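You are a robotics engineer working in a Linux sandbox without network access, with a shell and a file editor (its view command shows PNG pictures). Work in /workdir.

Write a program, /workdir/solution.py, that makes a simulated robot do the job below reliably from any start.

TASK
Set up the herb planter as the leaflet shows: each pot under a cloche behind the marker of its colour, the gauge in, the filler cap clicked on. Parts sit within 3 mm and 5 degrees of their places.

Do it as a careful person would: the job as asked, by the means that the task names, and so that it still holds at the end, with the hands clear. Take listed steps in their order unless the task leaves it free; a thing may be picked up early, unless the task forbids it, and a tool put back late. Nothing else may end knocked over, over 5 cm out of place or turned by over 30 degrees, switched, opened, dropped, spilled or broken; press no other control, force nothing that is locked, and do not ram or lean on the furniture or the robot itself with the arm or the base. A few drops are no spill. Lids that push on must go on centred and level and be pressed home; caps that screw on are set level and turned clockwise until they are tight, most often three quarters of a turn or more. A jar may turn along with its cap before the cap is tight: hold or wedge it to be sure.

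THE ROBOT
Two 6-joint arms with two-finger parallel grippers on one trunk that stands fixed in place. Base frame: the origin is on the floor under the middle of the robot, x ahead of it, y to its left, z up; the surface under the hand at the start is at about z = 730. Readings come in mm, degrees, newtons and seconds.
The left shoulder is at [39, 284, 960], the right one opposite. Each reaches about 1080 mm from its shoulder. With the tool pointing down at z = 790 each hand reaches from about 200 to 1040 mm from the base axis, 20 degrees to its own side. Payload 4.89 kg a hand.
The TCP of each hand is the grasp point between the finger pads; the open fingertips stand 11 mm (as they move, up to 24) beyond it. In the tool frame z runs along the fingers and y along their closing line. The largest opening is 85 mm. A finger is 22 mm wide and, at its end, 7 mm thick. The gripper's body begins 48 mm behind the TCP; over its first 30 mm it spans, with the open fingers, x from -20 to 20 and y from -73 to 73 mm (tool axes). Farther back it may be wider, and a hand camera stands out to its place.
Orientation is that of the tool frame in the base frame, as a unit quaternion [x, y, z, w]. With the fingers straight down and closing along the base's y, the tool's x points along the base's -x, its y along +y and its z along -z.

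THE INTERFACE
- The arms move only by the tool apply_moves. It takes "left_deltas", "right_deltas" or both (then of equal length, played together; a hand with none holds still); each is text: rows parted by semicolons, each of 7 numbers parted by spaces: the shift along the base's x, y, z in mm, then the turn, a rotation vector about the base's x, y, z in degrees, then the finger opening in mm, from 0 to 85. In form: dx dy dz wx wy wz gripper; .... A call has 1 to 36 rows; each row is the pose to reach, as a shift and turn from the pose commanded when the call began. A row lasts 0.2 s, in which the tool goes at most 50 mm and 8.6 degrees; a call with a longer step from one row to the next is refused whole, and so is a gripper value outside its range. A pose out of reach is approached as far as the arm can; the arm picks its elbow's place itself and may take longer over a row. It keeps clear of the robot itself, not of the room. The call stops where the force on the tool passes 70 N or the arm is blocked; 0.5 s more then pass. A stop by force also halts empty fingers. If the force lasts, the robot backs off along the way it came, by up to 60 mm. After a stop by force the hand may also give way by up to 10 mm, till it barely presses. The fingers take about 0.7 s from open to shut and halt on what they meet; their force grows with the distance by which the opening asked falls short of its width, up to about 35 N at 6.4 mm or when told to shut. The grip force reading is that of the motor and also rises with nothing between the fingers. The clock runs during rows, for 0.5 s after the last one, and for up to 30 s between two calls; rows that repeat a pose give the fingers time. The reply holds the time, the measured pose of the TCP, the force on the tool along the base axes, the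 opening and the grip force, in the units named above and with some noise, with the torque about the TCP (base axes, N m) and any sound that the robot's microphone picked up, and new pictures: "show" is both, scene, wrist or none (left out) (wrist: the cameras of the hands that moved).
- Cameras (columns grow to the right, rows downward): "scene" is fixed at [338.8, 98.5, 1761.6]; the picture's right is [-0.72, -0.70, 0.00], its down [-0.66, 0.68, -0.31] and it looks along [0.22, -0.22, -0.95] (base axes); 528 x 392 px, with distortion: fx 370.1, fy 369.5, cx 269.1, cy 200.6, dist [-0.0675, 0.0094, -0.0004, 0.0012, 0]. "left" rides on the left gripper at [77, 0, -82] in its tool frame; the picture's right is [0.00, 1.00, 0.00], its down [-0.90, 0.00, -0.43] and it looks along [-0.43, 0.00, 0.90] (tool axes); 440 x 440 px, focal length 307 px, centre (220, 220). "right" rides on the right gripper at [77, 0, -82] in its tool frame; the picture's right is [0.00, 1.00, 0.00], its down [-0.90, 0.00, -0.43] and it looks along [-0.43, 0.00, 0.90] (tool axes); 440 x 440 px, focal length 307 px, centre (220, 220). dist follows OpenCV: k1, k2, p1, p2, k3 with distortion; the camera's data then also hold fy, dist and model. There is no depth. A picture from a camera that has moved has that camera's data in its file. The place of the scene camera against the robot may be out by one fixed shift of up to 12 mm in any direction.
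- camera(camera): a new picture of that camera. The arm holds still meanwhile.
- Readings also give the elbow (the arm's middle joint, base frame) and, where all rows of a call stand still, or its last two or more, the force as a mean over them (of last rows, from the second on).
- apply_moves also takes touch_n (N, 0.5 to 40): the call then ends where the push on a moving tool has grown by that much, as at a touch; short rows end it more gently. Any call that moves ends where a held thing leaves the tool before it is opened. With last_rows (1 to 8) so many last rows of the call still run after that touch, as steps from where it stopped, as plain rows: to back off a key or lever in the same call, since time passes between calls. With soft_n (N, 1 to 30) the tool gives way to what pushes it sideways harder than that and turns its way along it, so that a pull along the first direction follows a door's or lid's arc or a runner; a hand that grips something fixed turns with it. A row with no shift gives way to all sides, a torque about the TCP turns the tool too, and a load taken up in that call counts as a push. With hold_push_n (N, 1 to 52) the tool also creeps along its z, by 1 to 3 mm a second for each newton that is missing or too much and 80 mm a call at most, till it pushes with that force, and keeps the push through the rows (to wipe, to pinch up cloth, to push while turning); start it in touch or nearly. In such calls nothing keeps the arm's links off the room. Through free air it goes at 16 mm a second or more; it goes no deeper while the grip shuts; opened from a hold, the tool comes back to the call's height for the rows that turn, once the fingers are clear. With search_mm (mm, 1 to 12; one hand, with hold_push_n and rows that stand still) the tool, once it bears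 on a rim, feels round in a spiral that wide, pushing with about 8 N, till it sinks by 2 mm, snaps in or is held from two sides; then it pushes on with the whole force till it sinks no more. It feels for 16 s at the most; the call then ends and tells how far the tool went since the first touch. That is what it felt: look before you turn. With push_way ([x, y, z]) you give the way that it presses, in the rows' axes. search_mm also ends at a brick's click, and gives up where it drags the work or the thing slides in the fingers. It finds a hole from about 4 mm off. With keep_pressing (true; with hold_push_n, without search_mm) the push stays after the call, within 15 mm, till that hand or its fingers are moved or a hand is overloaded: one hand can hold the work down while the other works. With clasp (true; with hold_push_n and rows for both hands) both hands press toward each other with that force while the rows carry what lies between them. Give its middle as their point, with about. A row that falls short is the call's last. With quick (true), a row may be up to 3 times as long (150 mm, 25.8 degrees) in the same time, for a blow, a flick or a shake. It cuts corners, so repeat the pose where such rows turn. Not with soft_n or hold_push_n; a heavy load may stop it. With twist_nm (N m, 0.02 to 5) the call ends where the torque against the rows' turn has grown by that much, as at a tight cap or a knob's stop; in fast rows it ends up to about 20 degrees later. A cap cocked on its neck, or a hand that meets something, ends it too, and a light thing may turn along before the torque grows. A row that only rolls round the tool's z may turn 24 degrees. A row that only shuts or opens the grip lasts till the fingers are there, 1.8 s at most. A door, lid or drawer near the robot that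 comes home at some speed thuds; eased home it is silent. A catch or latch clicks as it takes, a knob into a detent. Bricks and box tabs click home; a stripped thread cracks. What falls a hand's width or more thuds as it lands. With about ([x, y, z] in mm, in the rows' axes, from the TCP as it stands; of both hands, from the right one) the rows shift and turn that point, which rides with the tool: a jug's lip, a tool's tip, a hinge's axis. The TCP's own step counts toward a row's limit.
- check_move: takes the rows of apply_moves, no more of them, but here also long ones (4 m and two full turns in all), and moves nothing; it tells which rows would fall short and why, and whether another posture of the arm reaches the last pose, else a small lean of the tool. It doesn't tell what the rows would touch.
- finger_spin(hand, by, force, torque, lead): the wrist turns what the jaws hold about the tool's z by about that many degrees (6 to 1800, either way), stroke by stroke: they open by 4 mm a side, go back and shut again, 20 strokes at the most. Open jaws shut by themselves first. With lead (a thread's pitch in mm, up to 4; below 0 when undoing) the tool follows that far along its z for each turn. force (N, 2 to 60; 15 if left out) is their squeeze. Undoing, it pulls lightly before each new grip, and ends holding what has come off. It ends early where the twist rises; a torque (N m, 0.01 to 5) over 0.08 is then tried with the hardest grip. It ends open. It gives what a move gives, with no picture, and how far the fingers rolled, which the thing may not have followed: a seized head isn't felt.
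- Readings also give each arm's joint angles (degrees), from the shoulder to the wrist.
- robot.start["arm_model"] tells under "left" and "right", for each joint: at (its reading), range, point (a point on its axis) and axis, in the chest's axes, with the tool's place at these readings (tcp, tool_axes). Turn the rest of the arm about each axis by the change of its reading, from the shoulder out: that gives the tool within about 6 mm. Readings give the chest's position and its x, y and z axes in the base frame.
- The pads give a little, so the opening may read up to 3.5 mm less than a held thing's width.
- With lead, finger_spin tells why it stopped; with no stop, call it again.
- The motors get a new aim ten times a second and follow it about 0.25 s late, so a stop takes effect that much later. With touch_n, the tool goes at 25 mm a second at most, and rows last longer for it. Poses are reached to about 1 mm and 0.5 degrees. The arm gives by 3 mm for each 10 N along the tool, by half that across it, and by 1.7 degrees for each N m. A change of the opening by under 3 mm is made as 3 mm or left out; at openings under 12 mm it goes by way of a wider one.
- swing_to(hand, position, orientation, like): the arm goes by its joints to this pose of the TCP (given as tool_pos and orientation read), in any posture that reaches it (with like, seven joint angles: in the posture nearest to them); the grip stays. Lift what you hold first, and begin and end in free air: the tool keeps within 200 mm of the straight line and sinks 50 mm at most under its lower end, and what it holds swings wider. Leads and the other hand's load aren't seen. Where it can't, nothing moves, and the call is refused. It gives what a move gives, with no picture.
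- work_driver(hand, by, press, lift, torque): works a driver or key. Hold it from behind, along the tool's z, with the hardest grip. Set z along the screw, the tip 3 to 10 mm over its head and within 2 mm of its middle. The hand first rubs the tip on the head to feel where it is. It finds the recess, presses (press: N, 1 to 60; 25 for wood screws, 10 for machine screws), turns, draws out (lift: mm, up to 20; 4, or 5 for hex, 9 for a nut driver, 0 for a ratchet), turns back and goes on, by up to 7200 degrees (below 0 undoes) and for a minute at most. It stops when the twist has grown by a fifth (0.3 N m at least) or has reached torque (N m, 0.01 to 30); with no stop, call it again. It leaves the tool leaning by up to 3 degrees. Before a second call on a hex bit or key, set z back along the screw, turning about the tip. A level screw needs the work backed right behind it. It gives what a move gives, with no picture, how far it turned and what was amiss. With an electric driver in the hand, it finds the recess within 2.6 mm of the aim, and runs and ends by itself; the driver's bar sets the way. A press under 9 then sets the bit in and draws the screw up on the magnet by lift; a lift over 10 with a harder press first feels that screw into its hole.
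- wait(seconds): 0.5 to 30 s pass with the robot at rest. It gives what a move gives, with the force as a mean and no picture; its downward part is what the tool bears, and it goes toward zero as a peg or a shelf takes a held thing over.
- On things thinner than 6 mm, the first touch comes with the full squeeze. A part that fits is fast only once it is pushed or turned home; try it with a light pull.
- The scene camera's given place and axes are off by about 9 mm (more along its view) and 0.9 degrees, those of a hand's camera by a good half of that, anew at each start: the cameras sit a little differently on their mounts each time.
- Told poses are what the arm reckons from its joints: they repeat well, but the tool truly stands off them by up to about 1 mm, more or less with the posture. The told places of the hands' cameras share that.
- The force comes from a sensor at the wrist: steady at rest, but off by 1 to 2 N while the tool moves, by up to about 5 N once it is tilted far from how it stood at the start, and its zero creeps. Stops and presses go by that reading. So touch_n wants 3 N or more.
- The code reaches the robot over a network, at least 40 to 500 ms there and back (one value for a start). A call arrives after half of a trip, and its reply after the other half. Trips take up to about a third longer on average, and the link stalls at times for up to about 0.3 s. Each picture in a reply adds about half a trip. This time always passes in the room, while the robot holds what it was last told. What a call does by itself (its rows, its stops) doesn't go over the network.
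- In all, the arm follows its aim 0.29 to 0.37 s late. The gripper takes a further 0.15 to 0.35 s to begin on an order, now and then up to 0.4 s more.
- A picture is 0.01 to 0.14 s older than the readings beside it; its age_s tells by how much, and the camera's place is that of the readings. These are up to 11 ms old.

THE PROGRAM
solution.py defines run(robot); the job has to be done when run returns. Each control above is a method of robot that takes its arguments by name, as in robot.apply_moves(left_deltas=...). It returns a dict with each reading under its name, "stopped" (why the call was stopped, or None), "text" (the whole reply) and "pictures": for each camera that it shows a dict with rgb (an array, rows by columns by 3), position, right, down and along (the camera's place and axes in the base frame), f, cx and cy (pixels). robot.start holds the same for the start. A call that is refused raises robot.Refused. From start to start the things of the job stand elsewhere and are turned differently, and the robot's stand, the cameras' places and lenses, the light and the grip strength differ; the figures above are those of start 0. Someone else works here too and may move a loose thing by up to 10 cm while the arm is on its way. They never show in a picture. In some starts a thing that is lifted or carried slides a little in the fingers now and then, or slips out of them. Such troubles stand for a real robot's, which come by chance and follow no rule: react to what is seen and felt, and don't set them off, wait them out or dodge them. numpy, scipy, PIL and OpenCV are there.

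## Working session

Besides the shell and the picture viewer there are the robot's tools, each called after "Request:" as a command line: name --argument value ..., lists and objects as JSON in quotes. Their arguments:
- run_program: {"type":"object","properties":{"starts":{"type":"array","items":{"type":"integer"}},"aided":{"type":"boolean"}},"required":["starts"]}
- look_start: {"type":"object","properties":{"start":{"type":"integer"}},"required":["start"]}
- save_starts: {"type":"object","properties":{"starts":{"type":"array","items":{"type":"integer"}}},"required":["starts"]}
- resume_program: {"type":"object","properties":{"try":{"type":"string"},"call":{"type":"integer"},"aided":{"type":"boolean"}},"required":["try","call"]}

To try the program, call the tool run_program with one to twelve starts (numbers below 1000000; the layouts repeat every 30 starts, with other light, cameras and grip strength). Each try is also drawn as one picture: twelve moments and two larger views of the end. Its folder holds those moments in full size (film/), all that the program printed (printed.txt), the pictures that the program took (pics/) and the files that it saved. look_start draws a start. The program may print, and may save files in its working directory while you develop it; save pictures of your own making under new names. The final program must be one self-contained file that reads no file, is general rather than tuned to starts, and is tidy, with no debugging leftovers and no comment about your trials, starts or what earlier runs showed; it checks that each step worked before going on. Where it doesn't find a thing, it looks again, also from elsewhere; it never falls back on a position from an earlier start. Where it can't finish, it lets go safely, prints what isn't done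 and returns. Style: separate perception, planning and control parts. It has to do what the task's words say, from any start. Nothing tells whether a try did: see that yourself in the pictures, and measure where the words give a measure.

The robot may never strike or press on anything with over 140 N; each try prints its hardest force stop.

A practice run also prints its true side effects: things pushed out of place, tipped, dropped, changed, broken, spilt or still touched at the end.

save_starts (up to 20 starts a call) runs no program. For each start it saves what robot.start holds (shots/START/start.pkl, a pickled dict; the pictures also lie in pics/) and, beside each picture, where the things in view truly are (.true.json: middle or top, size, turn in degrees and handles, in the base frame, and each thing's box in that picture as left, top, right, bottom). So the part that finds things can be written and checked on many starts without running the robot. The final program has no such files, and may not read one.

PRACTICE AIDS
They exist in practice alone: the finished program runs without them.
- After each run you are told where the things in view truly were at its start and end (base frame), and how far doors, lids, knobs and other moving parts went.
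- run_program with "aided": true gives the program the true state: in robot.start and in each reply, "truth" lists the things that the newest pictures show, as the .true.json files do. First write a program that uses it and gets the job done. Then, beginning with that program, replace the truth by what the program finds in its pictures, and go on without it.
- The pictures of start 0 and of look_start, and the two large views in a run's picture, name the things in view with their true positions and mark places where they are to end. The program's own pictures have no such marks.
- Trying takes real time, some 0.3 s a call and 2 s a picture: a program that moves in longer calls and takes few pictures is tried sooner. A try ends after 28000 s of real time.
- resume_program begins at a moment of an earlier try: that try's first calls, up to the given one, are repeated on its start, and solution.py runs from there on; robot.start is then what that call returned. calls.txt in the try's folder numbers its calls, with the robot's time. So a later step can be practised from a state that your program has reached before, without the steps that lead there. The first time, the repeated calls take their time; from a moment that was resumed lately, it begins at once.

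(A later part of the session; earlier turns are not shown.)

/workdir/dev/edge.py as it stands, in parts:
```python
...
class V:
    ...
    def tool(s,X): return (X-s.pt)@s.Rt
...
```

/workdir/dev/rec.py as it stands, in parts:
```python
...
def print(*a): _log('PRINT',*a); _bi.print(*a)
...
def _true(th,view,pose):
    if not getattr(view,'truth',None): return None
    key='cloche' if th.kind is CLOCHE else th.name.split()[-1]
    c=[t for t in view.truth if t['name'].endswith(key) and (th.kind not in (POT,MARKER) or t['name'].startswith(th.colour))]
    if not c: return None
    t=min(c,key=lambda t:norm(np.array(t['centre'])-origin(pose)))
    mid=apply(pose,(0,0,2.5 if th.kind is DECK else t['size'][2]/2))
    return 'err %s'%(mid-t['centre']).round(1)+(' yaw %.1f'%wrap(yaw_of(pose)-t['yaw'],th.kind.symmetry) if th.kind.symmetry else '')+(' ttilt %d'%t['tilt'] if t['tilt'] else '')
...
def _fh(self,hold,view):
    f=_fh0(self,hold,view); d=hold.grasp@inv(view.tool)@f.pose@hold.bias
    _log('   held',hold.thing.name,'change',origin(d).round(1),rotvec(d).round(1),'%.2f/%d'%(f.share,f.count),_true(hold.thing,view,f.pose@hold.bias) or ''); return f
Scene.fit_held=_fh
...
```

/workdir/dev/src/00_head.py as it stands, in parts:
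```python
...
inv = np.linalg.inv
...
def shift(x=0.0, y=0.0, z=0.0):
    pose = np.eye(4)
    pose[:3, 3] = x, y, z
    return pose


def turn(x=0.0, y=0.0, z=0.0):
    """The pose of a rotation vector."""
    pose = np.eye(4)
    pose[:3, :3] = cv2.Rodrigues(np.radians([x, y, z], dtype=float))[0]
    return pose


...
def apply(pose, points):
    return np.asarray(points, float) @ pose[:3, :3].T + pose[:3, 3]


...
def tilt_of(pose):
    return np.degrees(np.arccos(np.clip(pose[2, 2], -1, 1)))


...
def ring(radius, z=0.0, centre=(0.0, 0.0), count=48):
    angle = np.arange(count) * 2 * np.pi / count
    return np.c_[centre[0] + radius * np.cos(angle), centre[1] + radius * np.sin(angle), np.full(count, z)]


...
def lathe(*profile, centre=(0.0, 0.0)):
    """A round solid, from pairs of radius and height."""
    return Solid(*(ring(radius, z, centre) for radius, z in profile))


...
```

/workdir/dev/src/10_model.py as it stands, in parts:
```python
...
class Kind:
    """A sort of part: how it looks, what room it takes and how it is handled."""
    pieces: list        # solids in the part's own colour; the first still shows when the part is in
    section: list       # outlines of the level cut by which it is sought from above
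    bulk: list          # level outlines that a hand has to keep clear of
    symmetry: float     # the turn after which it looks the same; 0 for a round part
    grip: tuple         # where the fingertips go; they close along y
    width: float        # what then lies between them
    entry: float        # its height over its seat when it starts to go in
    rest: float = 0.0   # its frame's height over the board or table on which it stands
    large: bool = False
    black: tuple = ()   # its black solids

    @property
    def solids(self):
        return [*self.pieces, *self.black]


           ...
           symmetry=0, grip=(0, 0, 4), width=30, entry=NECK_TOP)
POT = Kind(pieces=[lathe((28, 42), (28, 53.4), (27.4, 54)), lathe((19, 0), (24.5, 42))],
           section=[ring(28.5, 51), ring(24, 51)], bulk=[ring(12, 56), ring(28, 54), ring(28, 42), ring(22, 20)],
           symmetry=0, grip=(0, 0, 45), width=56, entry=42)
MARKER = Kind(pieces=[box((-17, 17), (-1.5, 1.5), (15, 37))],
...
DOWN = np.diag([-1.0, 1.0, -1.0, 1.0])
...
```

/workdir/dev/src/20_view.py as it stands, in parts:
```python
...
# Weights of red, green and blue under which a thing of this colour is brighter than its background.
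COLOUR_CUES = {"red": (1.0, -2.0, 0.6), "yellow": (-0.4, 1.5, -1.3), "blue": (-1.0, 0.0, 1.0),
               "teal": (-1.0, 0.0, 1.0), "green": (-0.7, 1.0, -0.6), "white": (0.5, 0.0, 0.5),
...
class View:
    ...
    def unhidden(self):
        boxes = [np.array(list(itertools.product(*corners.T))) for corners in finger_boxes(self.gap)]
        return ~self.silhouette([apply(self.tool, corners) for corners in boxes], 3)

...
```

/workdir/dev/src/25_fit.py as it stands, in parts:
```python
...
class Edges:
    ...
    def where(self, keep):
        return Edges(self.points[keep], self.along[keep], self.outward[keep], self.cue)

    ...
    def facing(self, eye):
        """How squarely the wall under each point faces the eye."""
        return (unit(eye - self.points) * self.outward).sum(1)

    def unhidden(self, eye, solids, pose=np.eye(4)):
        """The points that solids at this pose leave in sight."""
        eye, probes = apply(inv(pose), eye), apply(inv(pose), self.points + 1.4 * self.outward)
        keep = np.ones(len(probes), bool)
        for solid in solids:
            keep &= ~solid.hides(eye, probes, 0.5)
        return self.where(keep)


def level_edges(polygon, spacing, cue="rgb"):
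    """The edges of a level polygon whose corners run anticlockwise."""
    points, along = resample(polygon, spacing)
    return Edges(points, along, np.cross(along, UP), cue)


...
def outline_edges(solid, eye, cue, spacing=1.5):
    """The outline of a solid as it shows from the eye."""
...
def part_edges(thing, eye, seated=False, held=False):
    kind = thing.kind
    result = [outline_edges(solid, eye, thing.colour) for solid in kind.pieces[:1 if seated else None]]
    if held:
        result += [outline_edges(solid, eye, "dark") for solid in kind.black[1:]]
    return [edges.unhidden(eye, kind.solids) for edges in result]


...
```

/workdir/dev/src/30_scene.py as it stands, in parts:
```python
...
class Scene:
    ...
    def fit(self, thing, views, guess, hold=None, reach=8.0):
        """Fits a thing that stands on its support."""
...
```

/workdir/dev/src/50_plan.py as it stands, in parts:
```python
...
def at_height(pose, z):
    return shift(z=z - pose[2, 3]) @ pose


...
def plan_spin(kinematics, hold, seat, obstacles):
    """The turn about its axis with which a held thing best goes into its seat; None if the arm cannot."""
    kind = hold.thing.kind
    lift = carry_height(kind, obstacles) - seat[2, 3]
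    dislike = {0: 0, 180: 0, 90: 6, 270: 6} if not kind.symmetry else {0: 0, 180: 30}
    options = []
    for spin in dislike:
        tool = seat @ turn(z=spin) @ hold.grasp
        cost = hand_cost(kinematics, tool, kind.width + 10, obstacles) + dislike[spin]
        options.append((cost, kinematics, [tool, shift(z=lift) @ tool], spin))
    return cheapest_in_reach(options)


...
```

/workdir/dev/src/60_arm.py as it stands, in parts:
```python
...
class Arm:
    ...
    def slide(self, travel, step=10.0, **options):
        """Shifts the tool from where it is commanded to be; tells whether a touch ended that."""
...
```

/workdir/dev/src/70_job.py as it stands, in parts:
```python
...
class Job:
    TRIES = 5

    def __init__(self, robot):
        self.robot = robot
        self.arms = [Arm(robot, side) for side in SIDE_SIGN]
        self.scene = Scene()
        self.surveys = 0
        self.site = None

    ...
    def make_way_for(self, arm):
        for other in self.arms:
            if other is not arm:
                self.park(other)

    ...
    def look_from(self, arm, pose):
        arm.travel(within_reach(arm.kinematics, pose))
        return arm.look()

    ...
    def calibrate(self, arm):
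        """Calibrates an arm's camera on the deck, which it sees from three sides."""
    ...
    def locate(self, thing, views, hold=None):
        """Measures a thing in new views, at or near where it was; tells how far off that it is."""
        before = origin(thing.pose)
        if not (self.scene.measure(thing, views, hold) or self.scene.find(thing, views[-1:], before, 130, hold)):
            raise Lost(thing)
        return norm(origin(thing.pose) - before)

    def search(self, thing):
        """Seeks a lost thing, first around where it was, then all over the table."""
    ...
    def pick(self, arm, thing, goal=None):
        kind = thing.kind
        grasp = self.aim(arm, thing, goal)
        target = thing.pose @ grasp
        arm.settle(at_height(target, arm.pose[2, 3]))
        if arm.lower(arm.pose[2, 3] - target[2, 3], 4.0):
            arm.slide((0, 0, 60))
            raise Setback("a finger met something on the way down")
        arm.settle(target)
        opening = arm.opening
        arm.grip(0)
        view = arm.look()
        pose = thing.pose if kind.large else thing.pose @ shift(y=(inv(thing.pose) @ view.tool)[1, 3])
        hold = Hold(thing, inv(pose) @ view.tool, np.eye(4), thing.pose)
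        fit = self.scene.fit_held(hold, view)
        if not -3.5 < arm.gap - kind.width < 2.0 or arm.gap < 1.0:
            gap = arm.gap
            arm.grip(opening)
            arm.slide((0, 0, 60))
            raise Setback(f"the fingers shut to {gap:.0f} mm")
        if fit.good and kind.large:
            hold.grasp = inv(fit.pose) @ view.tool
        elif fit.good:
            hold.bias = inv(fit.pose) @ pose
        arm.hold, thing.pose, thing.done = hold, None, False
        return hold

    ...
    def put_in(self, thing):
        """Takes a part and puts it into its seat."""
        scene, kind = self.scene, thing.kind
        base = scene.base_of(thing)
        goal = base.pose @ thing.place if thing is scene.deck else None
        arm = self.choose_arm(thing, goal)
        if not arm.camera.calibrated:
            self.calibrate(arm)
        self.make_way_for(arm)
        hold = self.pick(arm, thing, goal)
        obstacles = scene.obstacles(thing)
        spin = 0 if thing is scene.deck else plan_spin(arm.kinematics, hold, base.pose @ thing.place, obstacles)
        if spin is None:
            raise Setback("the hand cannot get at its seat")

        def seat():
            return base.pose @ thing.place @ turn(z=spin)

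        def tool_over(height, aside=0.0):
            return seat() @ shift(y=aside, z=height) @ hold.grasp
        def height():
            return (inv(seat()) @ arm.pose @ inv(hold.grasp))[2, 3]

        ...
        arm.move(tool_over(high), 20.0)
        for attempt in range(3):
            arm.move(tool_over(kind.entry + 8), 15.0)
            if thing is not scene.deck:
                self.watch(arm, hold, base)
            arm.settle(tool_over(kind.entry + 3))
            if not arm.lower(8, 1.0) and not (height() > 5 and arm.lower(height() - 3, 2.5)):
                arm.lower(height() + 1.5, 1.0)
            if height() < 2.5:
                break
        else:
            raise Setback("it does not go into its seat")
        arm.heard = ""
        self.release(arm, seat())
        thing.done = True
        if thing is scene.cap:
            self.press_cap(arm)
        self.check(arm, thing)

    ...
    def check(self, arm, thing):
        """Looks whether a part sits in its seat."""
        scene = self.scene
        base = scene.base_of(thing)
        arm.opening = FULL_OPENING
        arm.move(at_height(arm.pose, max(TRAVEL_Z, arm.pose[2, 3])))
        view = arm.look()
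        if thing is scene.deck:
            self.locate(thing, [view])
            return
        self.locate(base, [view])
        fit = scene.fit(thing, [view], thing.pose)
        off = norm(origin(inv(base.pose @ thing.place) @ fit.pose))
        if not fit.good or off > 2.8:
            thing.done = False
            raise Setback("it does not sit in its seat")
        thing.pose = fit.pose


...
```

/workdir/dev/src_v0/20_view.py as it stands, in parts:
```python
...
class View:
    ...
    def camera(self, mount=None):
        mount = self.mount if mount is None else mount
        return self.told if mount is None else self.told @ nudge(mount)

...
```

View /tmp/o.png

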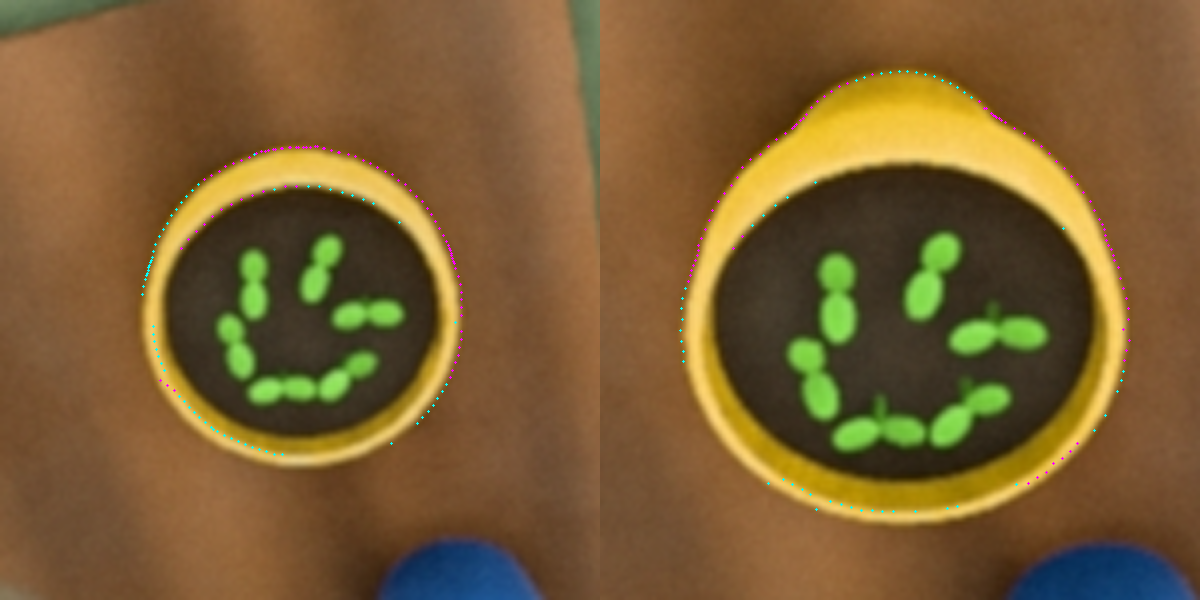

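```bash
cd /workdir && python - <<'E'
import re
def sub(f,a,b,n=1):
    s=open(f).read(); assert a in s,(f,a); open(f,'w').write(s.replace(a,b) if n==0 else s.replace(a,b,n))
sub('dev/src/10_model.py','POT = Kind(pieces=[lathe((28, 42), (28, 53.4), (27.4, 54)), lathe((19, 0), (24.5, 42))],',
    'POT = Kind(pieces=[lathe((28.2, 41.7), (28.2, 54.2), (27.5, 55.8), (26, 56.4)), lathe((19.4, 0), (25, 42))],\n           marks=[(ring(25.9, 55.6), "dark")],')
sub('dev/src/10_model.py','section=[ring(28.5, 51), ring(24, 51)], bulk=[ring(12, 56), ring(28, 54), ring(28, 42), ring(22, 20)],\n           symmetry=0, grip=(0, 0, 45)',
    'section=[ring(28.5, 53), ring(24, 53)], bulk=[ring(12, 56), ring(28, 56), ring(28, 42), ring(22, 20)],\n           symmetry=0, grip=(0, 0, 45)')
sub('dev/src/10_model.py','    black: tuple = ()   # its black solids\n','    black: tuple = ()   # its black solids\n    marks: tuple = ()   # level edges within its outline, each with the cue that shows its near side\n')
sub('dev/src/20_view.py','"yellow": (-0.4, 1.5, -1.3)','"yellow": (0.0, 1.0, -0.8)')
sub('dev/src/25_fit.py','''    result = [outline_edges(solid, eye, thing.colour) for solid in kind.pieces[:1 if seated else None]]
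    if held:
        result += [outline_edges(solid, eye, "dark") for solid in kind.black[1:]]
    return [edges.unhidden(eye, kind.solids) for edges in result]
''','''    pieces = kind.pieces[:1 if seated else None]
    result = [outline_edges(solid, eye, thing.colour).unhidden(eye, pieces, beyond=2.0) for solid in pieces]
    result = [edges.unhidden(eye, kind.black) for edges in result]
    for outline, cue in kind.marks:
        edges = level_edges(outline, 1.5, cue)
        result.append(edges.where(edges.facing(eye) > 0.1))
    return result
''')
sub('dev/src/25_fit.py','''    def unhidden(self, eye, solids, pose=np.eye(4)):
        """The points that solids at this pose leave in sight."""
        eye, probes = apply(inv(pose), eye), apply(inv(pose), self.points + 1.4 * self.outward)
''','''    def unhidden(self, eye, solids, pose=np.eye(4), beyond=1.0):
        """The points that solids at this pose leave in sight; with `beyond`, those that have none behind either."""
        eye, probes = apply(inv(pose), eye), apply(inv(pose), self.points + 1.4 * self.outward)
        probes = eye + beyond * (probes - eye)
''')
sub('dev/src/50_plan.py','dislike = {0: 0, 180: 0, 90: 6, 270: 6} if not kind.symmetry else {0: 0, 180: 30}','dislike = {spin: 0 for spin in range(0, 360, 15)} if not kind.symmetry else {0: 0, 180: 30}')
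sub('dev/src/70_job.py','''        if fit.good:
            hold.grasp = inv(fit.pose @ hold.bias) @ view.tool
''','')
sub('dev/src/70_job.py','''        if not fit.good or off > 2.8:''','''        if fit.good and off > 2.8:''')
sub('dev/src/70_job.py','''        if not arm.camera.calibrated:
            self.calibrate(arm)
        self.make_way_for(arm)
''','''        if not arm.camera.calibrated:
            self.calibrate(arm)
        self.make_way_for(arm)
        if thing is scene.deck:
            self.locate(base, [self.look_from(arm, at_height(base.pose @ turn(z=90) @ shift(y=y) @ DOWN, 930)) for y in (-70, 70)])
''')
sub('dev/src/70_job.py','''            if height() < 2.5:
                break
''','''            if 2.0 < height() < kind.entry - 1:
                arm.slide((0, 0, -height() - 3), 1.0, touch_n=10)
            if height() < 3.5:
                break
''')
sub('dev/src/70_job.py','    TRIES = 5','    TRIES = 2')
# log truth of held thing against the grasp
sub('dev/rec.py',"""'%.2f/%d'%(f.share,f.count),_true(hold.thing,view,f.pose@hold.bias) or ''); return f""","""'%.2f/%d'%(f.share,f.count),'GRASP',_true(hold.thing,view,view.tool@inv(hold.grasp)) or '','tilt %.0f'%tilt_of(view.tool@inv(hold.grasp))); return f""")
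E
dev/build.sh dev/rec.py && python -c "import solution"
```

```text
(no output)
```

Request:
run_program --starts '[2,3,4,5,6,8,9,10,11,12,13,14]' --aided true

```text
start 2: the program ran to its end; ended at 868 s after 449 calls; force stops 0; side effects: none; picture: runs/014_start2/film.png
truly, at the start (base frame, mm): planter trough middle [764.0, -174.0, 759.0], turned -175.0 degrees; planter deck middle [744.0, 53.0, 753.0], turned -6.0 degrees; red basil pot middle [890.0, -445.0, 768.0], turned -90.0 degrees; red basil marker middle [720.0, 186.0, 759.0], turned -2.0 degrees; cloche middle [690.0, -557.0, 778.0], turned -18.0 degrees; yellow chives pot middle [700.0, -445.0, 768.0], turned -90.0 degrees; yellow chives marker middle [765.0, 185.0, 759.0], turned -2.0 degrees; cloche middle [782.0, -553.0, 778.0], turned -90.0 degrees; blue parsley pot middle [788.0, -430.0, 768.0], turned 144.0 degrees; blue parsley marker middle [675.0, 188.0, 759.0], turned -2.0 degrees; cloche middle [890.0, -555.0, 778.0], turned -90.0 degrees; water gauge middle [832.0, 182.0, 783.0], turned -92.0 degrees; filler cap middle [902.0, 179.0, 748.0], turned -92.0 degrees; planter deck board middle [789.0, 112.0, 750.0], turned -92.0 degrees; herb pot board middle [795.0, -500.0, 735.0], turned -90.0 degrees; leaflet middle [1060.0, -200.0, 863.0], turned -90.0 degrees
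truly, at the end (base frame, mm): planter trough middle [491.0, -158.0, 759.0], turned -90.0 degrees; planter deck middle [491.0, -157.0, 794.0], turned -89.0 degrees; red basil pot middle [500.0, -65.0, 778.0], turned -59.0 degrees; red basil marker middle [448.0, -66.0, 811.0], turned -89.0 degrees; cloche middle [501.0, -140.0, 830.0], turned 28.0 degrees; yellow chives pot middle [501.0, -141.0, 778.0], turned -59.0 degrees; yellow chives marker middle [676.0, 76.0, 741.0], turned -24.0 degrees; cloche middle [500.0, -65.0, 830.0], turned -30.0 degrees; blue parsley pot middle [502.0, -217.0, 778.0], turned -170.0 degrees; blue parsley marker middle [450.0, -218.0, 811.0], turned -90.0 degrees; cloche middle [502.0, -217.0, 830.0], turned -44.0 degrees; water gauge middle [473.0, -274.0, 788.0], turned -107.0 degrees; filler cap middle [514.0, -274.0, 801.0], turned -121.0 degrees
the yellow marker: it slipped out of the fingers
the yellow marker: the yellow marker is not where it was
Not done: the yellow marker is not in its place.

start 3: the program ran to its end; ended at 772 s after 459 calls; force stops 0; side effects: none; picture: runs/014_start3/film.png
truly, at the start (base frame, mm): planter trough middle [711.0, -91.0, 759.0], turned -46.0 degrees; planter deck middle [792.0, 172.0, 753.0], turned -2.0 degrees; red basil pot middle [870.0, -331.0, 768.0], turned -73.0 degrees; red basil marker middle [724.0, 296.0, 759.0], turned -2.0 degrees; cloche middle [700.0, -455.0, 778.0], turned -90.0 degrees; yellow chives pot middle [700.0, -345.0, 768.0], turned -90.0 degrees; yellow chives marker middle [769.0, 294.0, 759.0], turned -2.0 degrees; cloche middle [795.0, -455.0, 778.0], turned -90.0 degrees; blue parsley pot middle [782.0, -338.0,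 768.0], turned -173.0 degrees; blue parsley marker middle [679.0, 297.0, 759.0], turned -2.0 degrees; cloche middle [890.0, -455.0, 778.0], turned -90.0 degrees; water gauge middle [836.0, 292.0, 783.0], turned -92.0 degrees; filler cap middle [906.0, 290.0, 748.0], turned -92.0 degrees; planter deck board middle [793.0, 222.0, 750.0], turned -92.0 degrees
truly, at the end (base frame, mm): planter trough middle [499.0, -20.0, 759.0], turned -90.0 degrees; planter deck middle [499.0, -21.0, 794.0], turned -90.0 degrees; red basil pot middle [509.0, 71.0, 778.0], turned -43.0 degrees; cloche middle [510.0, 71.0, 830.0], turned -45.0 degrees; yellow chives pot middle [509.0, -5.0, 778.0], turned -46.0 degrees; yellow chives marker middle [457.0, -5.0, 811.0], turned -90.0 degrees; cloche middle [510.0, -80.0, 830.0], turned -60.0 degrees; blue parsley pot middle [510.0, -81.0, 778.0], turned -128.0 degrees; blue parsley marker middle [457.0, -81.0, 811.0], turned -90.0 degrees; cloche middle [509.0, -5.0, 830.0], turned -45.0 degrees; water gauge middle [478.0, -138.0, 788.0], turned -107.0 degrees; filler cap middle [521.0, -138.0, 801.0], turned -136.0 degrees

start 4: the program ran to its end; ended at 851 s after 444 calls; force stops 0; side effects: none; picture: runs/014_start4/film.png
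truly, at the start (base frame, mm): planter trough middle [721.0, -153.0, 759.0], turned -42.0 degrees; planter deck middle [763.0, 111.0, 753.0], turned 2.0 degrees; red basil pot middle [885.0, -420.0, 768.0], turned -96.0 degrees; red basil marker middle [723.0, 222.0, 759.0], turned 0.0 degrees; cloche middle [684.0, -509.0, 778.0], turned -96.0 degrees; yellow chives pot middle [696.0, -400.0, 768.0], turned -96.0 degrees; yellow chives marker middle [768.0, 222.0, 759.0], turned 0.0 degrees; cloche middle [778.0, -519.0, 778.0], turned -96.0 degrees; blue parsley pot middle [790.0, -410.0, 768.0], turned -96.0 degrees; blue parsley marker middle [678.0, 222.0, 759.0], turned 0.0 degrees; cloche middle [873.0, -530.0, 778.0], turned -96.0 degrees; water gauge middle [835.0, 222.0, 783.0], turned -90.0 degrees; filler cap middle [887.0, 222.0, 748.0], turned -94.0 degrees; planter deck board middle [795.0, 150.0, 750.0], turned -90.0 degrees
truly, at the end (base frame, mm): planter trough middle [500.0, -41.0, 759.0], turned -90.0 degrees; planter deck middle [500.0, -40.0, 794.0], turned -90.0 degrees; red basil pot middle [511.0, 52.0, 778.0], turned -67.0 degrees; red basil marker middle [459.0, 52.0, 811.0], turned -90.0 degrees; cloche middle [511.0, -24.0, 830.0], turned -37.0 degrees; yellow chives pot middle [511.0, -24.0, 778.0], turned -66.0 degrees; yellow chives marker middle [458.0, -24.0, 811.0], turned -91.0 degrees; cloche middle [510.0, -100.0, 830.0], turned -52.0 degrees; blue parsley pot middle [511.0, -101.0, 778.0], turned -52.0 degrees; blue parsley marker middle [458.0, -101.0, 811.0], turned -90.0 degrees; cloche middle [512.0, 52.0, 830.0], turned -36.0 degrees; water gauge middle [480.0, -157.0, 788.0], turned -106.0 degrees; filler cap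 middle [522.0, -157.0, 801.0], turned -124.0 degrees

start 5: the program ran to its end; ended at 923 s after 477 calls; force stops 0; side effects: none; picture: runs/014_start5/film.png
truly, at the start (base frame, mm): planter trough middle [609.0, -209.0, 759.0], turned 177.0 degrees; planter deck middle [695.0, 103.0, 753.0], turned 0.0 degrees; red basil pot middle [786.0, -402.0, 768.0], turned -92.0 degrees; red basil marker middle [624.0, 226.0, 759.0], turned 0.0 degrees; cloche middle [593.0, -506.0, 778.0], turned -92.0 degrees; yellow chives pot middle [596.0, -396.0, 768.0], turned -92.0 degrees; yellow chives marker middle [669.0, 225.0, 759.0], turned 0.0 degrees; cloche middle [688.0, -509.0, 778.0], turned -92.0 degrees; blue parsley pot middle [691.0, -399.0, 768.0], turned -92.0 degrees; blue parsley marker middle [579.0, 226.0, 759.0], turned 0.0 degrees; cloche middle [802.0, -510.0, 778.0], turned -38.0 degrees; water gauge middle [736.0, 225.0, 783.0], turned -90.0 degrees; filler cap middle [795.0, 232.0, 748.0], turned 147.0 degrees; planter deck board middle [696.0, 153.0, 750.0], turned -90.0 degrees; herb pot board middle [690.0, -454.0, 735.0], turned -92.0 degrees
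truly, at the end (base frame, mm): planter trough middle [419.0, -19.0, 759.0], turned 90.0 degrees; planter deck middle [419.0, -20.0, 794.0], turned -90.0 degrees; red basil pot middle [429.0, 72.0, 778.0], turned -47.0 degrees; red basil marker middle [378.0, 72.0, 811.0], turned -90.0 degrees; cloche middle [430.0, -4.0, 830.0], turned -32.0 degrees; yellow chives pot middle [430.0, -4.0, 778.0], turned -65.0 degrees; yellow chives marker middle [378.0, -4.0, 811.0], turned -91.0 degrees; cloche middle [430.0, -79.0, 830.0], turned -34.0 degrees; blue parsley pot middle [430.0, -79.0, 778.0], turned -47.0 degrees; blue parsley marker middle [377.0, -80.0, 811.0], turned -90.0 degrees; cloche middle [430.0, 72.0, 830.0], turned 22.0 degrees; water gauge middle [400.0, -137.0, 788.0], turned -107.0 degrees; filler cap middle [441.0, -137.0, 801.0], turned 118.0 degrees; herb pot board middle [690.0, -454.0, 735.0], turned -92.0 degrees
cloche 3: it does not go into its seat
cloche 3: cloche 3 is not where it was
Not done: cloche 3 is not in its place.

start 6: the program ran to its end; ended at 823 s after 492 calls; force stops 0; side effects: none; picture: runs/014_start6/film.png
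truly, at the start (base frame, mm): planter trough middle [840.0, -153.0, 759.0], turned 114.0 degrees; planter deck middle [846.0, 99.0, 753.0], turned -1.0 degrees; red basil pot middle [940.0, -395.0, 768.0], turned -90.0 degrees; red basil marker middle [775.0, 221.0, 759.0], turned -1.0 degrees; cloche middle [759.0, -507.0, 778.0], turned -177.0 degrees; yellow chives pot middle [750.0, -395.0, 768.0], turned -90.0 degrees; yellow chives marker middle [820.0, 221.0, 759.0], turned -1.0 degrees; cloche middle [845.0, -505.0, 778.0], turned -90.0 degrees; blue parsley pot middle [858.0, -399.0, 768.0], turned 33.0 degrees; blue parsley marker middle [730.0, 222.0, 759.0], turned -1.0 degrees; cloche middle [940.0, -505.0, 778.0], turned -90.0 degrees; water gauge middle [887.0, 220.0, 783.0], turned -91.0 degrees; filler cap middle [957.0, 219.0, 748.0], turned -91.0 degrees; herb pot board middle [845.0, -450.0, 735.0], turned -90.0 degrees
truly, at the end (base frame, mm): planter trough middle [542.0, -21.0, 759.0], turned -90.0 degrees; planter deck middle [541.0, -22.0, 794.0], turned -89.0 degrees; red basil pot middle [550.0, 69.0, 778.0], turned -59.0 degrees; red basil marker middle [499.0, 70.0, 811.0], turned -89.0 degrees; cloche middle [550.0, 69.0, 830.0], turned -131.0 degrees; yellow chives pot middle [551.0, -6.0, 778.0], turned -60.0 degrees; yellow chives marker middle [499.0, -7.0, 811.0], turned -89.0 degrees; cloche middle [550.0, -7.0, 830.0], turned -44.0 degrees; blue parsley pot middle [553.0, -82.0, 778.0], turned 168.0 degrees; blue parsley marker middle [501.0, -83.0, 811.0], turned -89.0 degrees; cloche middle [552.0, -82.0, 830.0], turned -59.0 degrees; water gauge middle [523.0, -139.0, 788.0], turned -104.0 degrees; filler cap middle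 [565.0, -139.0, 801.0], turned -105.0 degrees
the filler cap: the filler cap is not where it was

start 8: the program ran to its end; ended at 884 s after 490 calls; force stops 0; side effects: none; picture: runs/014_start8/film.png
truly, at the start (base frame, mm): planter trough middle [594.0, -152.0, 759.0], turned -42.0 degrees; planter deck middle [695.0, 100.0, 753.0], turned 0.0 degrees; red basil pot middle [790.0, -395.0, 768.0], turned -90.0 degrees; red basil marker middle [623.0, 222.0, 759.0], turned 0.0 degrees; cloche middle [600.0, -505.0, 778.0], turned -90.0 degrees; yellow chives pot middle [600.0, -395.0, 768.0], turned -90.0 degrees; yellow chives marker middle [668.0, 222.0, 759.0], turned 0.0 degrees; cloche middle [695.0, -505.0, 778.0], turned -90.0 degrees; blue parsley pot middle [695.0, -395.0, 768.0], turned -90.0 degrees; blue parsley marker middle [578.0, 222.0, 759.0], turned 0.0 degrees; cloche middle [790.0, -505.0, 778.0], turned -90.0 degrees; water gauge middle [735.0, 222.0, 783.0], turned -90.0 degrees; filler cap middle [805.0, 222.0, 748.0], turned -90.0 degrees; leaflet middle [960.0, -150.0, 863.0], turned -90.0 degrees; planter deck board middle [695.0, 150.0, 750.0], turned -90.0 degrees; herb pot board middle [695.0, -450.0, 735.0], turned -90.0 degrees
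truly, at the end (base frame, mm): planter trough middle [420.0, -20.0, 759.0], turned -90.0 degrees; planter deck middle [420.0, -20.0, 794.0], turned -90.0 degrees; cloche middle [431.0, 72.0, 830.0], turned -16.0 degrees; yellow chives pot middle [430.0, -5.0, 778.0], turned -60.0 degrees; yellow chives marker middle [378.0, -5.0, 811.0], turned -90.0 degrees; blue parsley pot middle [430.0, -81.0, 778.0], turned -45.0 degrees; blue parsley marker middle [379.0, -81.0, 811.0], turned -90.0 degrees; water gauge middle [400.0, -137.0, 788.0], turned -105.0 degrees; filler cap middle [442.0, -137.0, 801.0], turned -120.0 degrees; herb pot board middle [695.0, -450.0, 735.0], turned -90.0 degrees

start 9: the program ran to its end; ended at 964 s after 499 calls; force stops 0; side effects: none; picture: runs/014_start9/film.png
truly, at the start (base frame, mm): planter trough middle [679.0, -157.0, 759.0], turned 101.0 degrees; planter deck middle [745.0, 100.0, 753.0], turned 0.0 degrees; red basil pot middle [840.0, -395.0, 768.0], turned -90.0 degrees; red basil marker middle [673.0, 222.0, 759.0], turned 0.0 degrees; cloche middle [650.0, -505.0, 778.0], turned -90.0 degrees; yellow chives pot middle [650.0, -395.0, 768.0], turned -90.0 degrees; yellow chives marker middle [718.0, 222.0, 759.0], turned 0.0 degrees; cloche middle [746.0, -488.0, 778.0], turned -135.0 degrees; blue parsley pot middle [745.0, -395.0, 768.0], turned -90.0 degrees; blue parsley marker middle [628.0, 222.0, 759.0], turned 0.0 degrees; cloche middle [840.0, -505.0, 778.0], turned -90.0 degrees; water gauge middle [785.0, 222.0, 783.0], turned -90.0 degrees; filler cap middle [852.0, 203.0, 748.0], turned -176.0 degrees; planter deck board middle [745.0, 150.0, 750.0], turned -90.0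 degrees
truly, at the end (base frame, mm): planter trough middle [451.0, -21.0, 759.0], turned -90.0 degrees; planter deck middle [450.0, -21.0, 794.0], turned -91.0 degrees; red basil pot middle [462.0, 71.0, 778.0], turned -61.0 degrees; red basil marker middle [410.0, 71.0, 811.0], turned -91.0 degrees; cloche middle [461.0, 71.0, 830.0], turned -34.0 degrees; yellow chives pot middle [461.0, -5.0, 778.0], turned -46.0 degrees; yellow chives marker middle [409.0, -5.0, 811.0], turned -91.0 degrees; cloche middle [459.0, -80.0, 830.0], turned -90.0 degrees; blue parsley pot middle [459.0, -81.0, 778.0], turned -88.0 degrees; blue parsley marker middle [408.0, -81.0, 811.0], turned -91.0 degrees; cloche middle [460.0, -4.0, 830.0], turned -46.0 degrees; water gauge middle [429.0, -138.0, 788.0], turned -110.0 degrees; filler cap middle [471.0, -138.0, 801.0], turned 152.0 degrees; herb pot board middle [745.0, -450.0, 735.0], turned -90.0 degrees
the blue pot: the fingers shut to 0 mm
the blue marker: it does not go into its seat
the blue marker: the blue marker is not where it was
Not done: the blue marker is not in its place.

start 10: the program ran to its end; ended at 757 s after 467 calls; force stops 0; side effects: none; picture: runs/014_start10/film.png
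truly, at the start (base frame, mm): planter trough middle [651.0, -111.0, 759.0], turned 12.0 degrees; planter deck middle [695.0, 150.0, 753.0], turned 0.0 degrees; red basil pot middle [793.0, -362.0, 768.0], turned 84.0 degrees; red basil marker middle [623.0, 272.0, 759.0], turned 0.0 degrees; cloche middle [600.0, -455.0, 778.0], turned -90.0 degrees; yellow chives pot middle [600.0, -345.0, 768.0], turned -90.0 degrees; yellow chives marker middle [668.0, 272.0, 759.0], turned 0.0 degrees; cloche middle [695.0, -455.0, 778.0], turned -90.0 degrees; blue parsley pot middle [708.0, -335.0, 768.0], turned -124.0 degrees; blue parsley marker middle [578.0, 272.0, 759.0], turned 0.0 degrees; cloche middle [790.0, -455.0, 778.0], turned -90.0 degrees; water gauge middle [735.0, 272.0, 783.0], turned -90.0 degrees; filler cap middle [811.0, 253.0, 748.0], turned 85.0 degrees; herb pot board middle [695.0, -400.0, 735.0], turned -90.0 degrees; leaflet middle [959.0, -124.0, 863.0], turned -90.0 degrees; planter deck board middle [695.0, 200.0, 750.0], turned -90.0 degrees
truly, at the end (base frame, mm): planter trough middle [420.0, -19.0, 759.0], turned 90.0 degrees; planter deck middle [421.0, -19.0, 794.0], turned -90.0 degrees; red basil pot middle [430.0, 73.0, 778.0], turned 114.0 degrees; red basil marker middle [379.0, 72.0, 811.0], turned -90.0 degrees; cloche middle [431.0, 73.0, 830.0], turned -45.0 degrees; yellow chives pot middle [431.0, -3.0, 778.0], turned -59.0 degrees; yellow chives marker middle [379.0, -4.0, 811.0], turned -89.0 degrees; cloche middle [432.0, -4.0, 830.0], turned -45.0 degrees; blue parsley pot middle [431.0, -79.0, 778.0], turned -79.0 degrees; blue parsley marker middle [379.0, -80.0, 811.0], turned -90.0 degrees; cloche middle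 [431.0, -78.0, 830.0], turned -45.0 degrees; water gauge middle [401.0, -137.0, 788.0], turned -105.0 degrees; filler cap middle [443.0, -136.0, 801.0], turned 42.0 degrees; herb pot board middle [695.0, -400.0, 735.0], turned -90.0 degrees
the yellow pot: a finger met something on the way down

start 11: the program ran to its end; ended at 808 s after 462 calls; force stops 0; side effects: none; picture: runs/014_start11/film.png
truly, at the start (base frame, mm): planter trough middle [817.0, -245.0, 759.0], turned -90.0 degrees; planter deck middle [845.0, 0.0, 753.0], turned 0.0 degrees; red basil pot middle [932.0, -507.0, 768.0], turned 92.0 degrees; red basil marker middle [773.0, 122.0, 759.0], turned 0.0 degrees; cloche middle [750.0, -605.0, 778.0], turned -90.0 degrees; yellow chives pot middle [750.0, -495.0, 768.0], turned -90.0 degrees; yellow chives marker middle [818.0, 122.0, 759.0], turned 0.0 degrees; cloche middle [845.0, -605.0, 778.0], turned -90.0 degrees; blue parsley pot middle [845.0, -495.0, 768.0], turned -90.0 degrees; blue parsley marker middle [728.0, 122.0, 759.0], turned 0.0 degrees; cloche middle [940.0, -605.0, 778.0], turned -90.0 degrees; water gauge middle [885.0, 122.0, 783.0], turned -90.0 degrees; filler cap middle [973.0, 104.0, 748.0], turned -137.0 degrees; planter deck board middle [845.0, 50.0, 750.0], turned -90.0 degrees
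truly, at the end (base frame, mm): planter trough middle [539.0, 17.0, 759.0], turned 91.0 degrees; planter deck middle [539.0, 17.0, 794.0], turned -89.0 degrees; red basil pot middle [548.0, 108.0, 778.0], turned 123.0 degrees; red basil marker middle [497.0, 108.0, 811.0], turned -89.0 degrees; cloche middle [548.0, 108.0, 830.0], turned -30.0 degrees; yellow chives pot middle [550.0, 33.0, 778.0], turned -45.0 degrees; yellow chives marker middle [497.0, 32.0, 811.0], turned -90.0 degrees; cloche middle [551.0, -43.0, 830.0], turned -44.0 degrees; blue parsley pot middle [550.0, -43.0, 778.0], turned -45.0 degrees; blue parsley marker middle [498.0, -44.0, 811.0], turned -89.0 degrees; cloche middle [550.0, 33.0, 830.0], turned -30.0 degrees; water gauge middle [521.0, -101.0, 788.0], turned -104.0 degrees; filler cap middle [563.0, -100.0, 801.0], turned -137.0 degrees

start 12: the program ran to its end; ended at 763 s after 458 calls; force stops 0; side effects: none; picture: runs/014_start12/film.png
truly, at the start (base frame, mm): planter trough middle [725.0, -218.0, 759.0], turned -10.0 degrees; planter deck middle [716.0, -25.0, 753.0], turned -14.0 degrees; red basil pot middle [840.0, -495.0, 768.0], turned -90.0 degrees; red basil marker middle [670.0, 112.0, 759.0], turned 1.0 degrees; cloche middle [650.0, -605.0, 778.0], turned -90.0 degrees; yellow chives pot middle [647.0, -477.0, 768.0], turned -78.0 degrees; yellow chives marker middle [715.0, 113.0, 759.0], turned 1.0 degrees; cloche middle [745.0, -605.0, 778.0], turned -90.0 degrees; blue parsley pot middle [745.0, -495.0, 768.0], turned -90.0 degrees; blue parsley marker middle [625.0, 111.0, 759.0], turned 1.0 degrees; cloche middle [840.0, -605.0, 778.0], turned -90.0 degrees; water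 gauge middle [782.0, 114.0, 783.0], turned -89.0 degrees; filler cap middle [838.0, 122.0, 748.0], turned 142.0 degrees; planter deck board middle [744.0, 41.0, 750.0], turned -89.0 degrees
truly, at the end (base frame, mm): planter trough middle [439.0, -22.0, 759.0], turned -90.0 degrees; planter deck middle [439.0, -22.0, 794.0], turned -90.0 degrees; red basil pot middle [449.0, 70.0, 778.0], turned -60.0 degrees; red basil marker middle [670.0, 112.0, 759.0], turned 1.0 degrees; cloche middle [449.0, 69.0, 830.0], turned -30.0 degrees; yellow chives pot middle [450.0, -6.0, 778.0], turned -48.0 degrees; yellow chives marker middle [397.0, -7.0, 811.0], turned -89.0 degrees; cloche middle [450.0, -6.0, 830.0], turned -30.0 degrees; blue parsley pot middle [450.0, -82.0, 778.0], turned -45.0 degrees; blue parsley marker middle [397.0, -83.0, 811.0], turned -90.0 degrees; cloche middle [451.0, -82.0, 830.0], turned -32.0 degrees; water gauge middle [420.0, -140.0, 788.0], turned -88.0 degrees; filler cap middle [462.0, -139.0, 801.0], turned 113.0 degrees; herb pot board middle [745.0, -550.0, 735.0], turned -90.0 degrees
the red marker: no hand can get at it
the red marker: no hand can get at it
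the blue marker: it slipped out of the fingers
Not done: the red marker is not in its place.

start 13: the program ran to its end; ended at 193 s after 102 calls; force stops 0; side effects: none; picture: runs/014_start13/film.png
truly, at the start (base frame, mm): planter trough middle [758.0, -251.0, 759.0], turned 69.0 degrees; planter deck middle [846.0, 7.0, 753.0], turned 1.0 degrees; red basil pot middle [940.0, -495.0, 768.0], turned -90.0 degrees; red basil marker middle [771.0, 128.0, 759.0], turned 1.0 degrees; cloche middle [750.0, -605.0, 778.0], turned -90.0 degrees; yellow chives pot middle [750.0, -495.0, 768.0], turned -90.0 degrees; yellow chives marker middle [816.0, 128.0, 759.0], turned 1.0 degrees; cloche middle [834.0, -596.0, 778.0], turned -9.0 degrees; blue parsley pot middle [838.0, -479.0, 768.0], turned -91.0 degrees; blue parsley marker middle [726.0, 127.0, 759.0], turned 1.0 degrees; cloche middle [940.0, -605.0, 778.0], turned -90.0 degrees; water gauge middle [883.0, 130.0, 783.0], turned -89.0 degrees; filler cap middle [953.0, 131.0, 748.0], turned -89.0 degrees
truly, at the end (base frame, mm): planter trough middle [553.0, -22.0, 759.0], turned -90.0 degrees; planter deck middle [556.0, 27.0, 802.0], turned -90.0 degrees; red basil pot middle [940.0, -495.0, 768.0], turned -90.0 degrees; red basil marker middle [771.0, 128.0, 759.0], turned 1.0 degrees; cloche middle [750.0, -605.0, 778.0], turned -90.0 degrees; yellow chives pot middle [750.0, -495.0, 768.0], turned -90.0 degrees; yellow chives marker middle [816.0, 128.0, 759.0], turned 1.0 degrees; cloche middle [834.0, -596.0, 778.0], turned -9.0 degrees; blue parsley pot middle [838.0, -479.0, 768.0], turned -91.0 degrees; blue parsley marker middle [726.0, 127.0, 759.0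], turned 1.0 degrees; cloche middle [940.0, -605.0, 778.0], turned -90.0 degrees; water gauge middle [883.0, 130.0, 783.0], turned -89.0 degrees; filler cap middle [953.0, 131.0, 748.0], turned -89.0 degrees
the deck: it does not go into its seat
the deck: the trough is not where it was
Not done: the deck is not in its place.
Not done: the filler cap is not in its place.
Not done: the red pot is not in its place.
Not done: the yellow pot is not in its place.
Not done: the blue pot is not in its place.
Not done: the red marker is not in its place.
Not done: the yellow marker is not in its place.
Not done: the blue marker is not in its place.
Not done: the gauge is not in its place.
Not done: cloche 1 is not in its place.
Not done: cloche 2 is not in its place.
Not done: cloche 3 is not in its place.

start 14: the program ran to its end; ended at 810 s after 466 calls; force stops 0; side effects: none; picture: runs/014_start14/film.png
truly, at the start (base frame, mm): planter trough middle [648.0, -271.0, 759.0], turned 38.0 degrees; planter deck middle [745.0, 0.0, 753.0], turned 0.0 degrees; red basil pot middle [840.0, -495.0, 768.0], turned -90.0 degrees; red basil marker middle [673.0, 122.0, 759.0], turned 0.0 degrees; cloche middle [650.0, -605.0, 778.0], turned -90.0 degrees; yellow chives pot middle [650.0, -495.0, 768.0], turned -90.0 degrees; yellow chives marker middle [718.0, 122.0, 759.0], turned 0.0 degrees; cloche middle [745.0, -605.0, 778.0], turned -90.0 degrees; blue parsley pot middle [746.0, -471.0, 768.0], turned -17.0 degrees; blue parsley marker middle [628.0, 122.0, 759.0], turned 0.0 degrees; cloche middle [840.0, -605.0, 778.0], turned -90.0 degrees; water gauge middle [785.0, 122.0, 783.0], turned -90.0 degrees; filler cap middle [855.0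, 122.0, 748.0], turned -90.0 degrees; planter deck board middle [745.0, 50.0, 750.0], turned -90.0 degrees
truly, at the end (base frame, mm): planter trough middle [449.0, -20.0, 759.0], turned 90.0 degrees; planter deck middle [449.0, -21.0, 794.0], turned -90.0 degrees; red basil pot middle [458.0, 72.0, 778.0], turned -60.0 degrees; red basil marker middle [406.0, 71.0, 811.0], turned -89.0 degrees; cloche middle [458.0, 71.0, 830.0], turned -30.0 degrees; yellow chives pot middle [459.0, -5.0, 778.0], turned -45.0 degrees; yellow chives marker middle [407.0, -5.0, 811.0], turned -90.0 degrees; cloche middle [459.0, -4.0, 830.0], turned -30.0 degrees; blue parsley pot middle [459.0, -81.0, 778.0], turned 28.0 degrees; blue parsley marker middle [408.0, -81.0, 811.0], turned -89.0 degrees; cloche middle [459.0, -80.0, 830.0], turned -29.0 degrees; water gauge middle [430.0, -138.0, 788.0], turned -105.0 degrees; filler cap middle [472.0, -138.0, 801.0], turned -120.0 degrees; herb pot board middle [745.0, -550.0, 735.0], turned -90.0 degrees
```

```bash
cd /workdir
cat > dev/tr.py <<'E'
"""troubles in logs: held things whose truth is off the grasp, prints, big moves"""
import sys,re,glob
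for f in sys.argv[1:]:
    print('#',f); cur=None
    for l in open(f+'/log.txt'):
        l=l.rstrip()
        if 'PRINT' in l and 'Not done' not in l: print('  ',l[:150])
        m=re.search(r'held (.*) change.*GRASP err \[(.*?)\](.*)',l)
        if m:
            e=[float(x) for x in m.group(2).split()]
            tt=re.search(r'ttilt (\d+)',l); tt=int(tt.group(1)) if tt else 0; tg=int(l.split()[-1])
            if max(map(abs,e))>1.7 or abs(tt-tg)>1: print('  ',re.sub(r' +',' ',l)[:170])
E
python dev/tr.py runs/014_start*
```

```text
# runs/014_start10
   [178 306s] PRINT the yellow pot: a finger met something on the way down
# runs/014_start11
# runs/014_start12
   [36 63s] held the trough change [ 0. 0. -0.1] [-0. -0. -0.] 0.89/32 GRASP err [-2.5 -0.7 -0. ] yaw -0.6 tilt 0
   [240 408s] PRINT the red marker: no hand can get at it
   [240 408s] PRINT the red marker: no hand can get at it
   [289 486s] PRINT the blue marker: it slipped out of the fingers
# runs/014_start13
   [75 145s] held the deck change [ 2.1 0.1 -0.5] [ 0.1 -0.2 -0.3] 0.99/108 GRASP err [ 0.2 0.4 -4.1] yaw -0.0 tilt 1
   [79 154s] held the deck change [ 0.2 -0. -0.4] [ 0. -0.2 -0.1] 0.91/98 GRASP err [-0.1 -1.7 -4.7] yaw -0.2 ttilt 1 tilt 0
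   [94 177s] PRINT the deck: it does not go into its seat
   [100 187s] PRINT the deck: the trough is not where it was
# runs/014_start14
   [72 132s] held the deck change [ 0.4 0.4 -0.3] [-0.1 -0.3 -0.1] 1.00/77 GRASP err [ 1.1 -1.9 0.8] yaw -0.2 tilt 0
# runs/014_start2
   [39 77s] held the trough change [-0. 0.2 -0.2] [-0.1 0. 0. ] 0.97/33 GRASP err [-1.9 -0.9 -0. ] yaw 0.1 tilt 0
   [278 542s] PRINT the yellow marker: it slipped out of the fingers
   [283 550s] PRINT the yellow marker: the yellow marker is not where it was
# runs/014_start3
# runs/014_start4
# runs/014_start5
   [445 867s] held cloche 3 change [ 1.1 -0. -4.1] [ 0. -1.2 0. ] 1.00/29 GRASP err [ 0. -0. 4.9] tilt 0
   [448 871s] held cloche 3 change [ 1. 0. -4.2] [ 0. -1. -0.] 1.00/29 GRASP err [ 0.9 -0.3 4.3] tilt 0
   [456 885s] held cloche 3 change [ 1.1 -0. -4.2] [ 0. -1.2 0. ] 1.00/29 GRASP err [-0. -0.5 4.7] tilt 0
   [465 899s] held cloche 3 change [ 0.9 -0. -4.2] [ 0. -1. 0.] 1.00/29 GRASP err [0.3 0.2 4.2] tilt 0
   [472 912s] PRINT cloche 3: it does not go into its seat
   [475 916s] PRINT cloche 3: cloche 3 is not where it was
# runs/014_start6
   [35 62s] held the trough change [ 0. -0.1 0.2] [ 0.1 -0. -0. ] 1.00/32 GRASP err [-1.2 2.7 -0. ] yaw 0.2 tilt 0
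   [98 187s] PRINT the filler cap: the filler cap is not where it was
   [479 801s] held cloche 3 change [ 2.1 -0.1 -0. ] [ 0. -1.7 0. ] 0.97/28 GRASP err [-2. -0.1 -0.4] tilt 0
# runs/014_start8
# runs/014_start9
   [213 429s] held the blue pot change [ 0. -0. 0.] [-0. 0. 0.] 0.00/0 GRASP err [91.2 37.2 0. ] tilt 0
   [215 435s] PRINT the blue pot: the fingers shut to 0 mm
   [331 646s] held the blue marker change [-2. -0.3 -1.3] [ 0.1 -0.2 0. ] 0.79/23 GRASP err [ 0.1 0.1 12.1] yaw -0.3 tilt 0
   [334 650s] held the blue marker change [-3.8 -0.4 -3.1] [ 0. -1.3 0. ] 0.97/32 GRASP err [ 0.3 -0.3 11.8] yaw -0.3 tilt 0
   [341 660s] held the blue marker change [-3.8 -0.4 -3.2] [ 0.1 -1.2 0. ] 0.94/31 GRASP err [-0.1 0. 11.2] yaw 0.3 tilt 0
   [348 672s] held the blue marker change [-2. -0.3 -0.9] [ 0. -0.1 0. ] 0.82/23 GRASP err [ 0.1 -0.1 12. ] yaw 0.3 tilt 0
   [353 681s] PRINT the blue marker: it does not go into its seat
   [361 699s] PRINT the blue marker: the blue marker is not where it was
   [384 744s] held the gauge change [ 0.4 -0.1 0.8] [ 0. 0.4 -0. ] 0.18/2 GRASP err [ 0.1 -0.2 2. ] tilt 0
   [417 811s] held cloche 1 change [ 0.7 0. -2. ] [ 0. -0.9 0. ] 1.00/27 GRASP err [ 0.6 -0.6 2. ] tilt 0
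```

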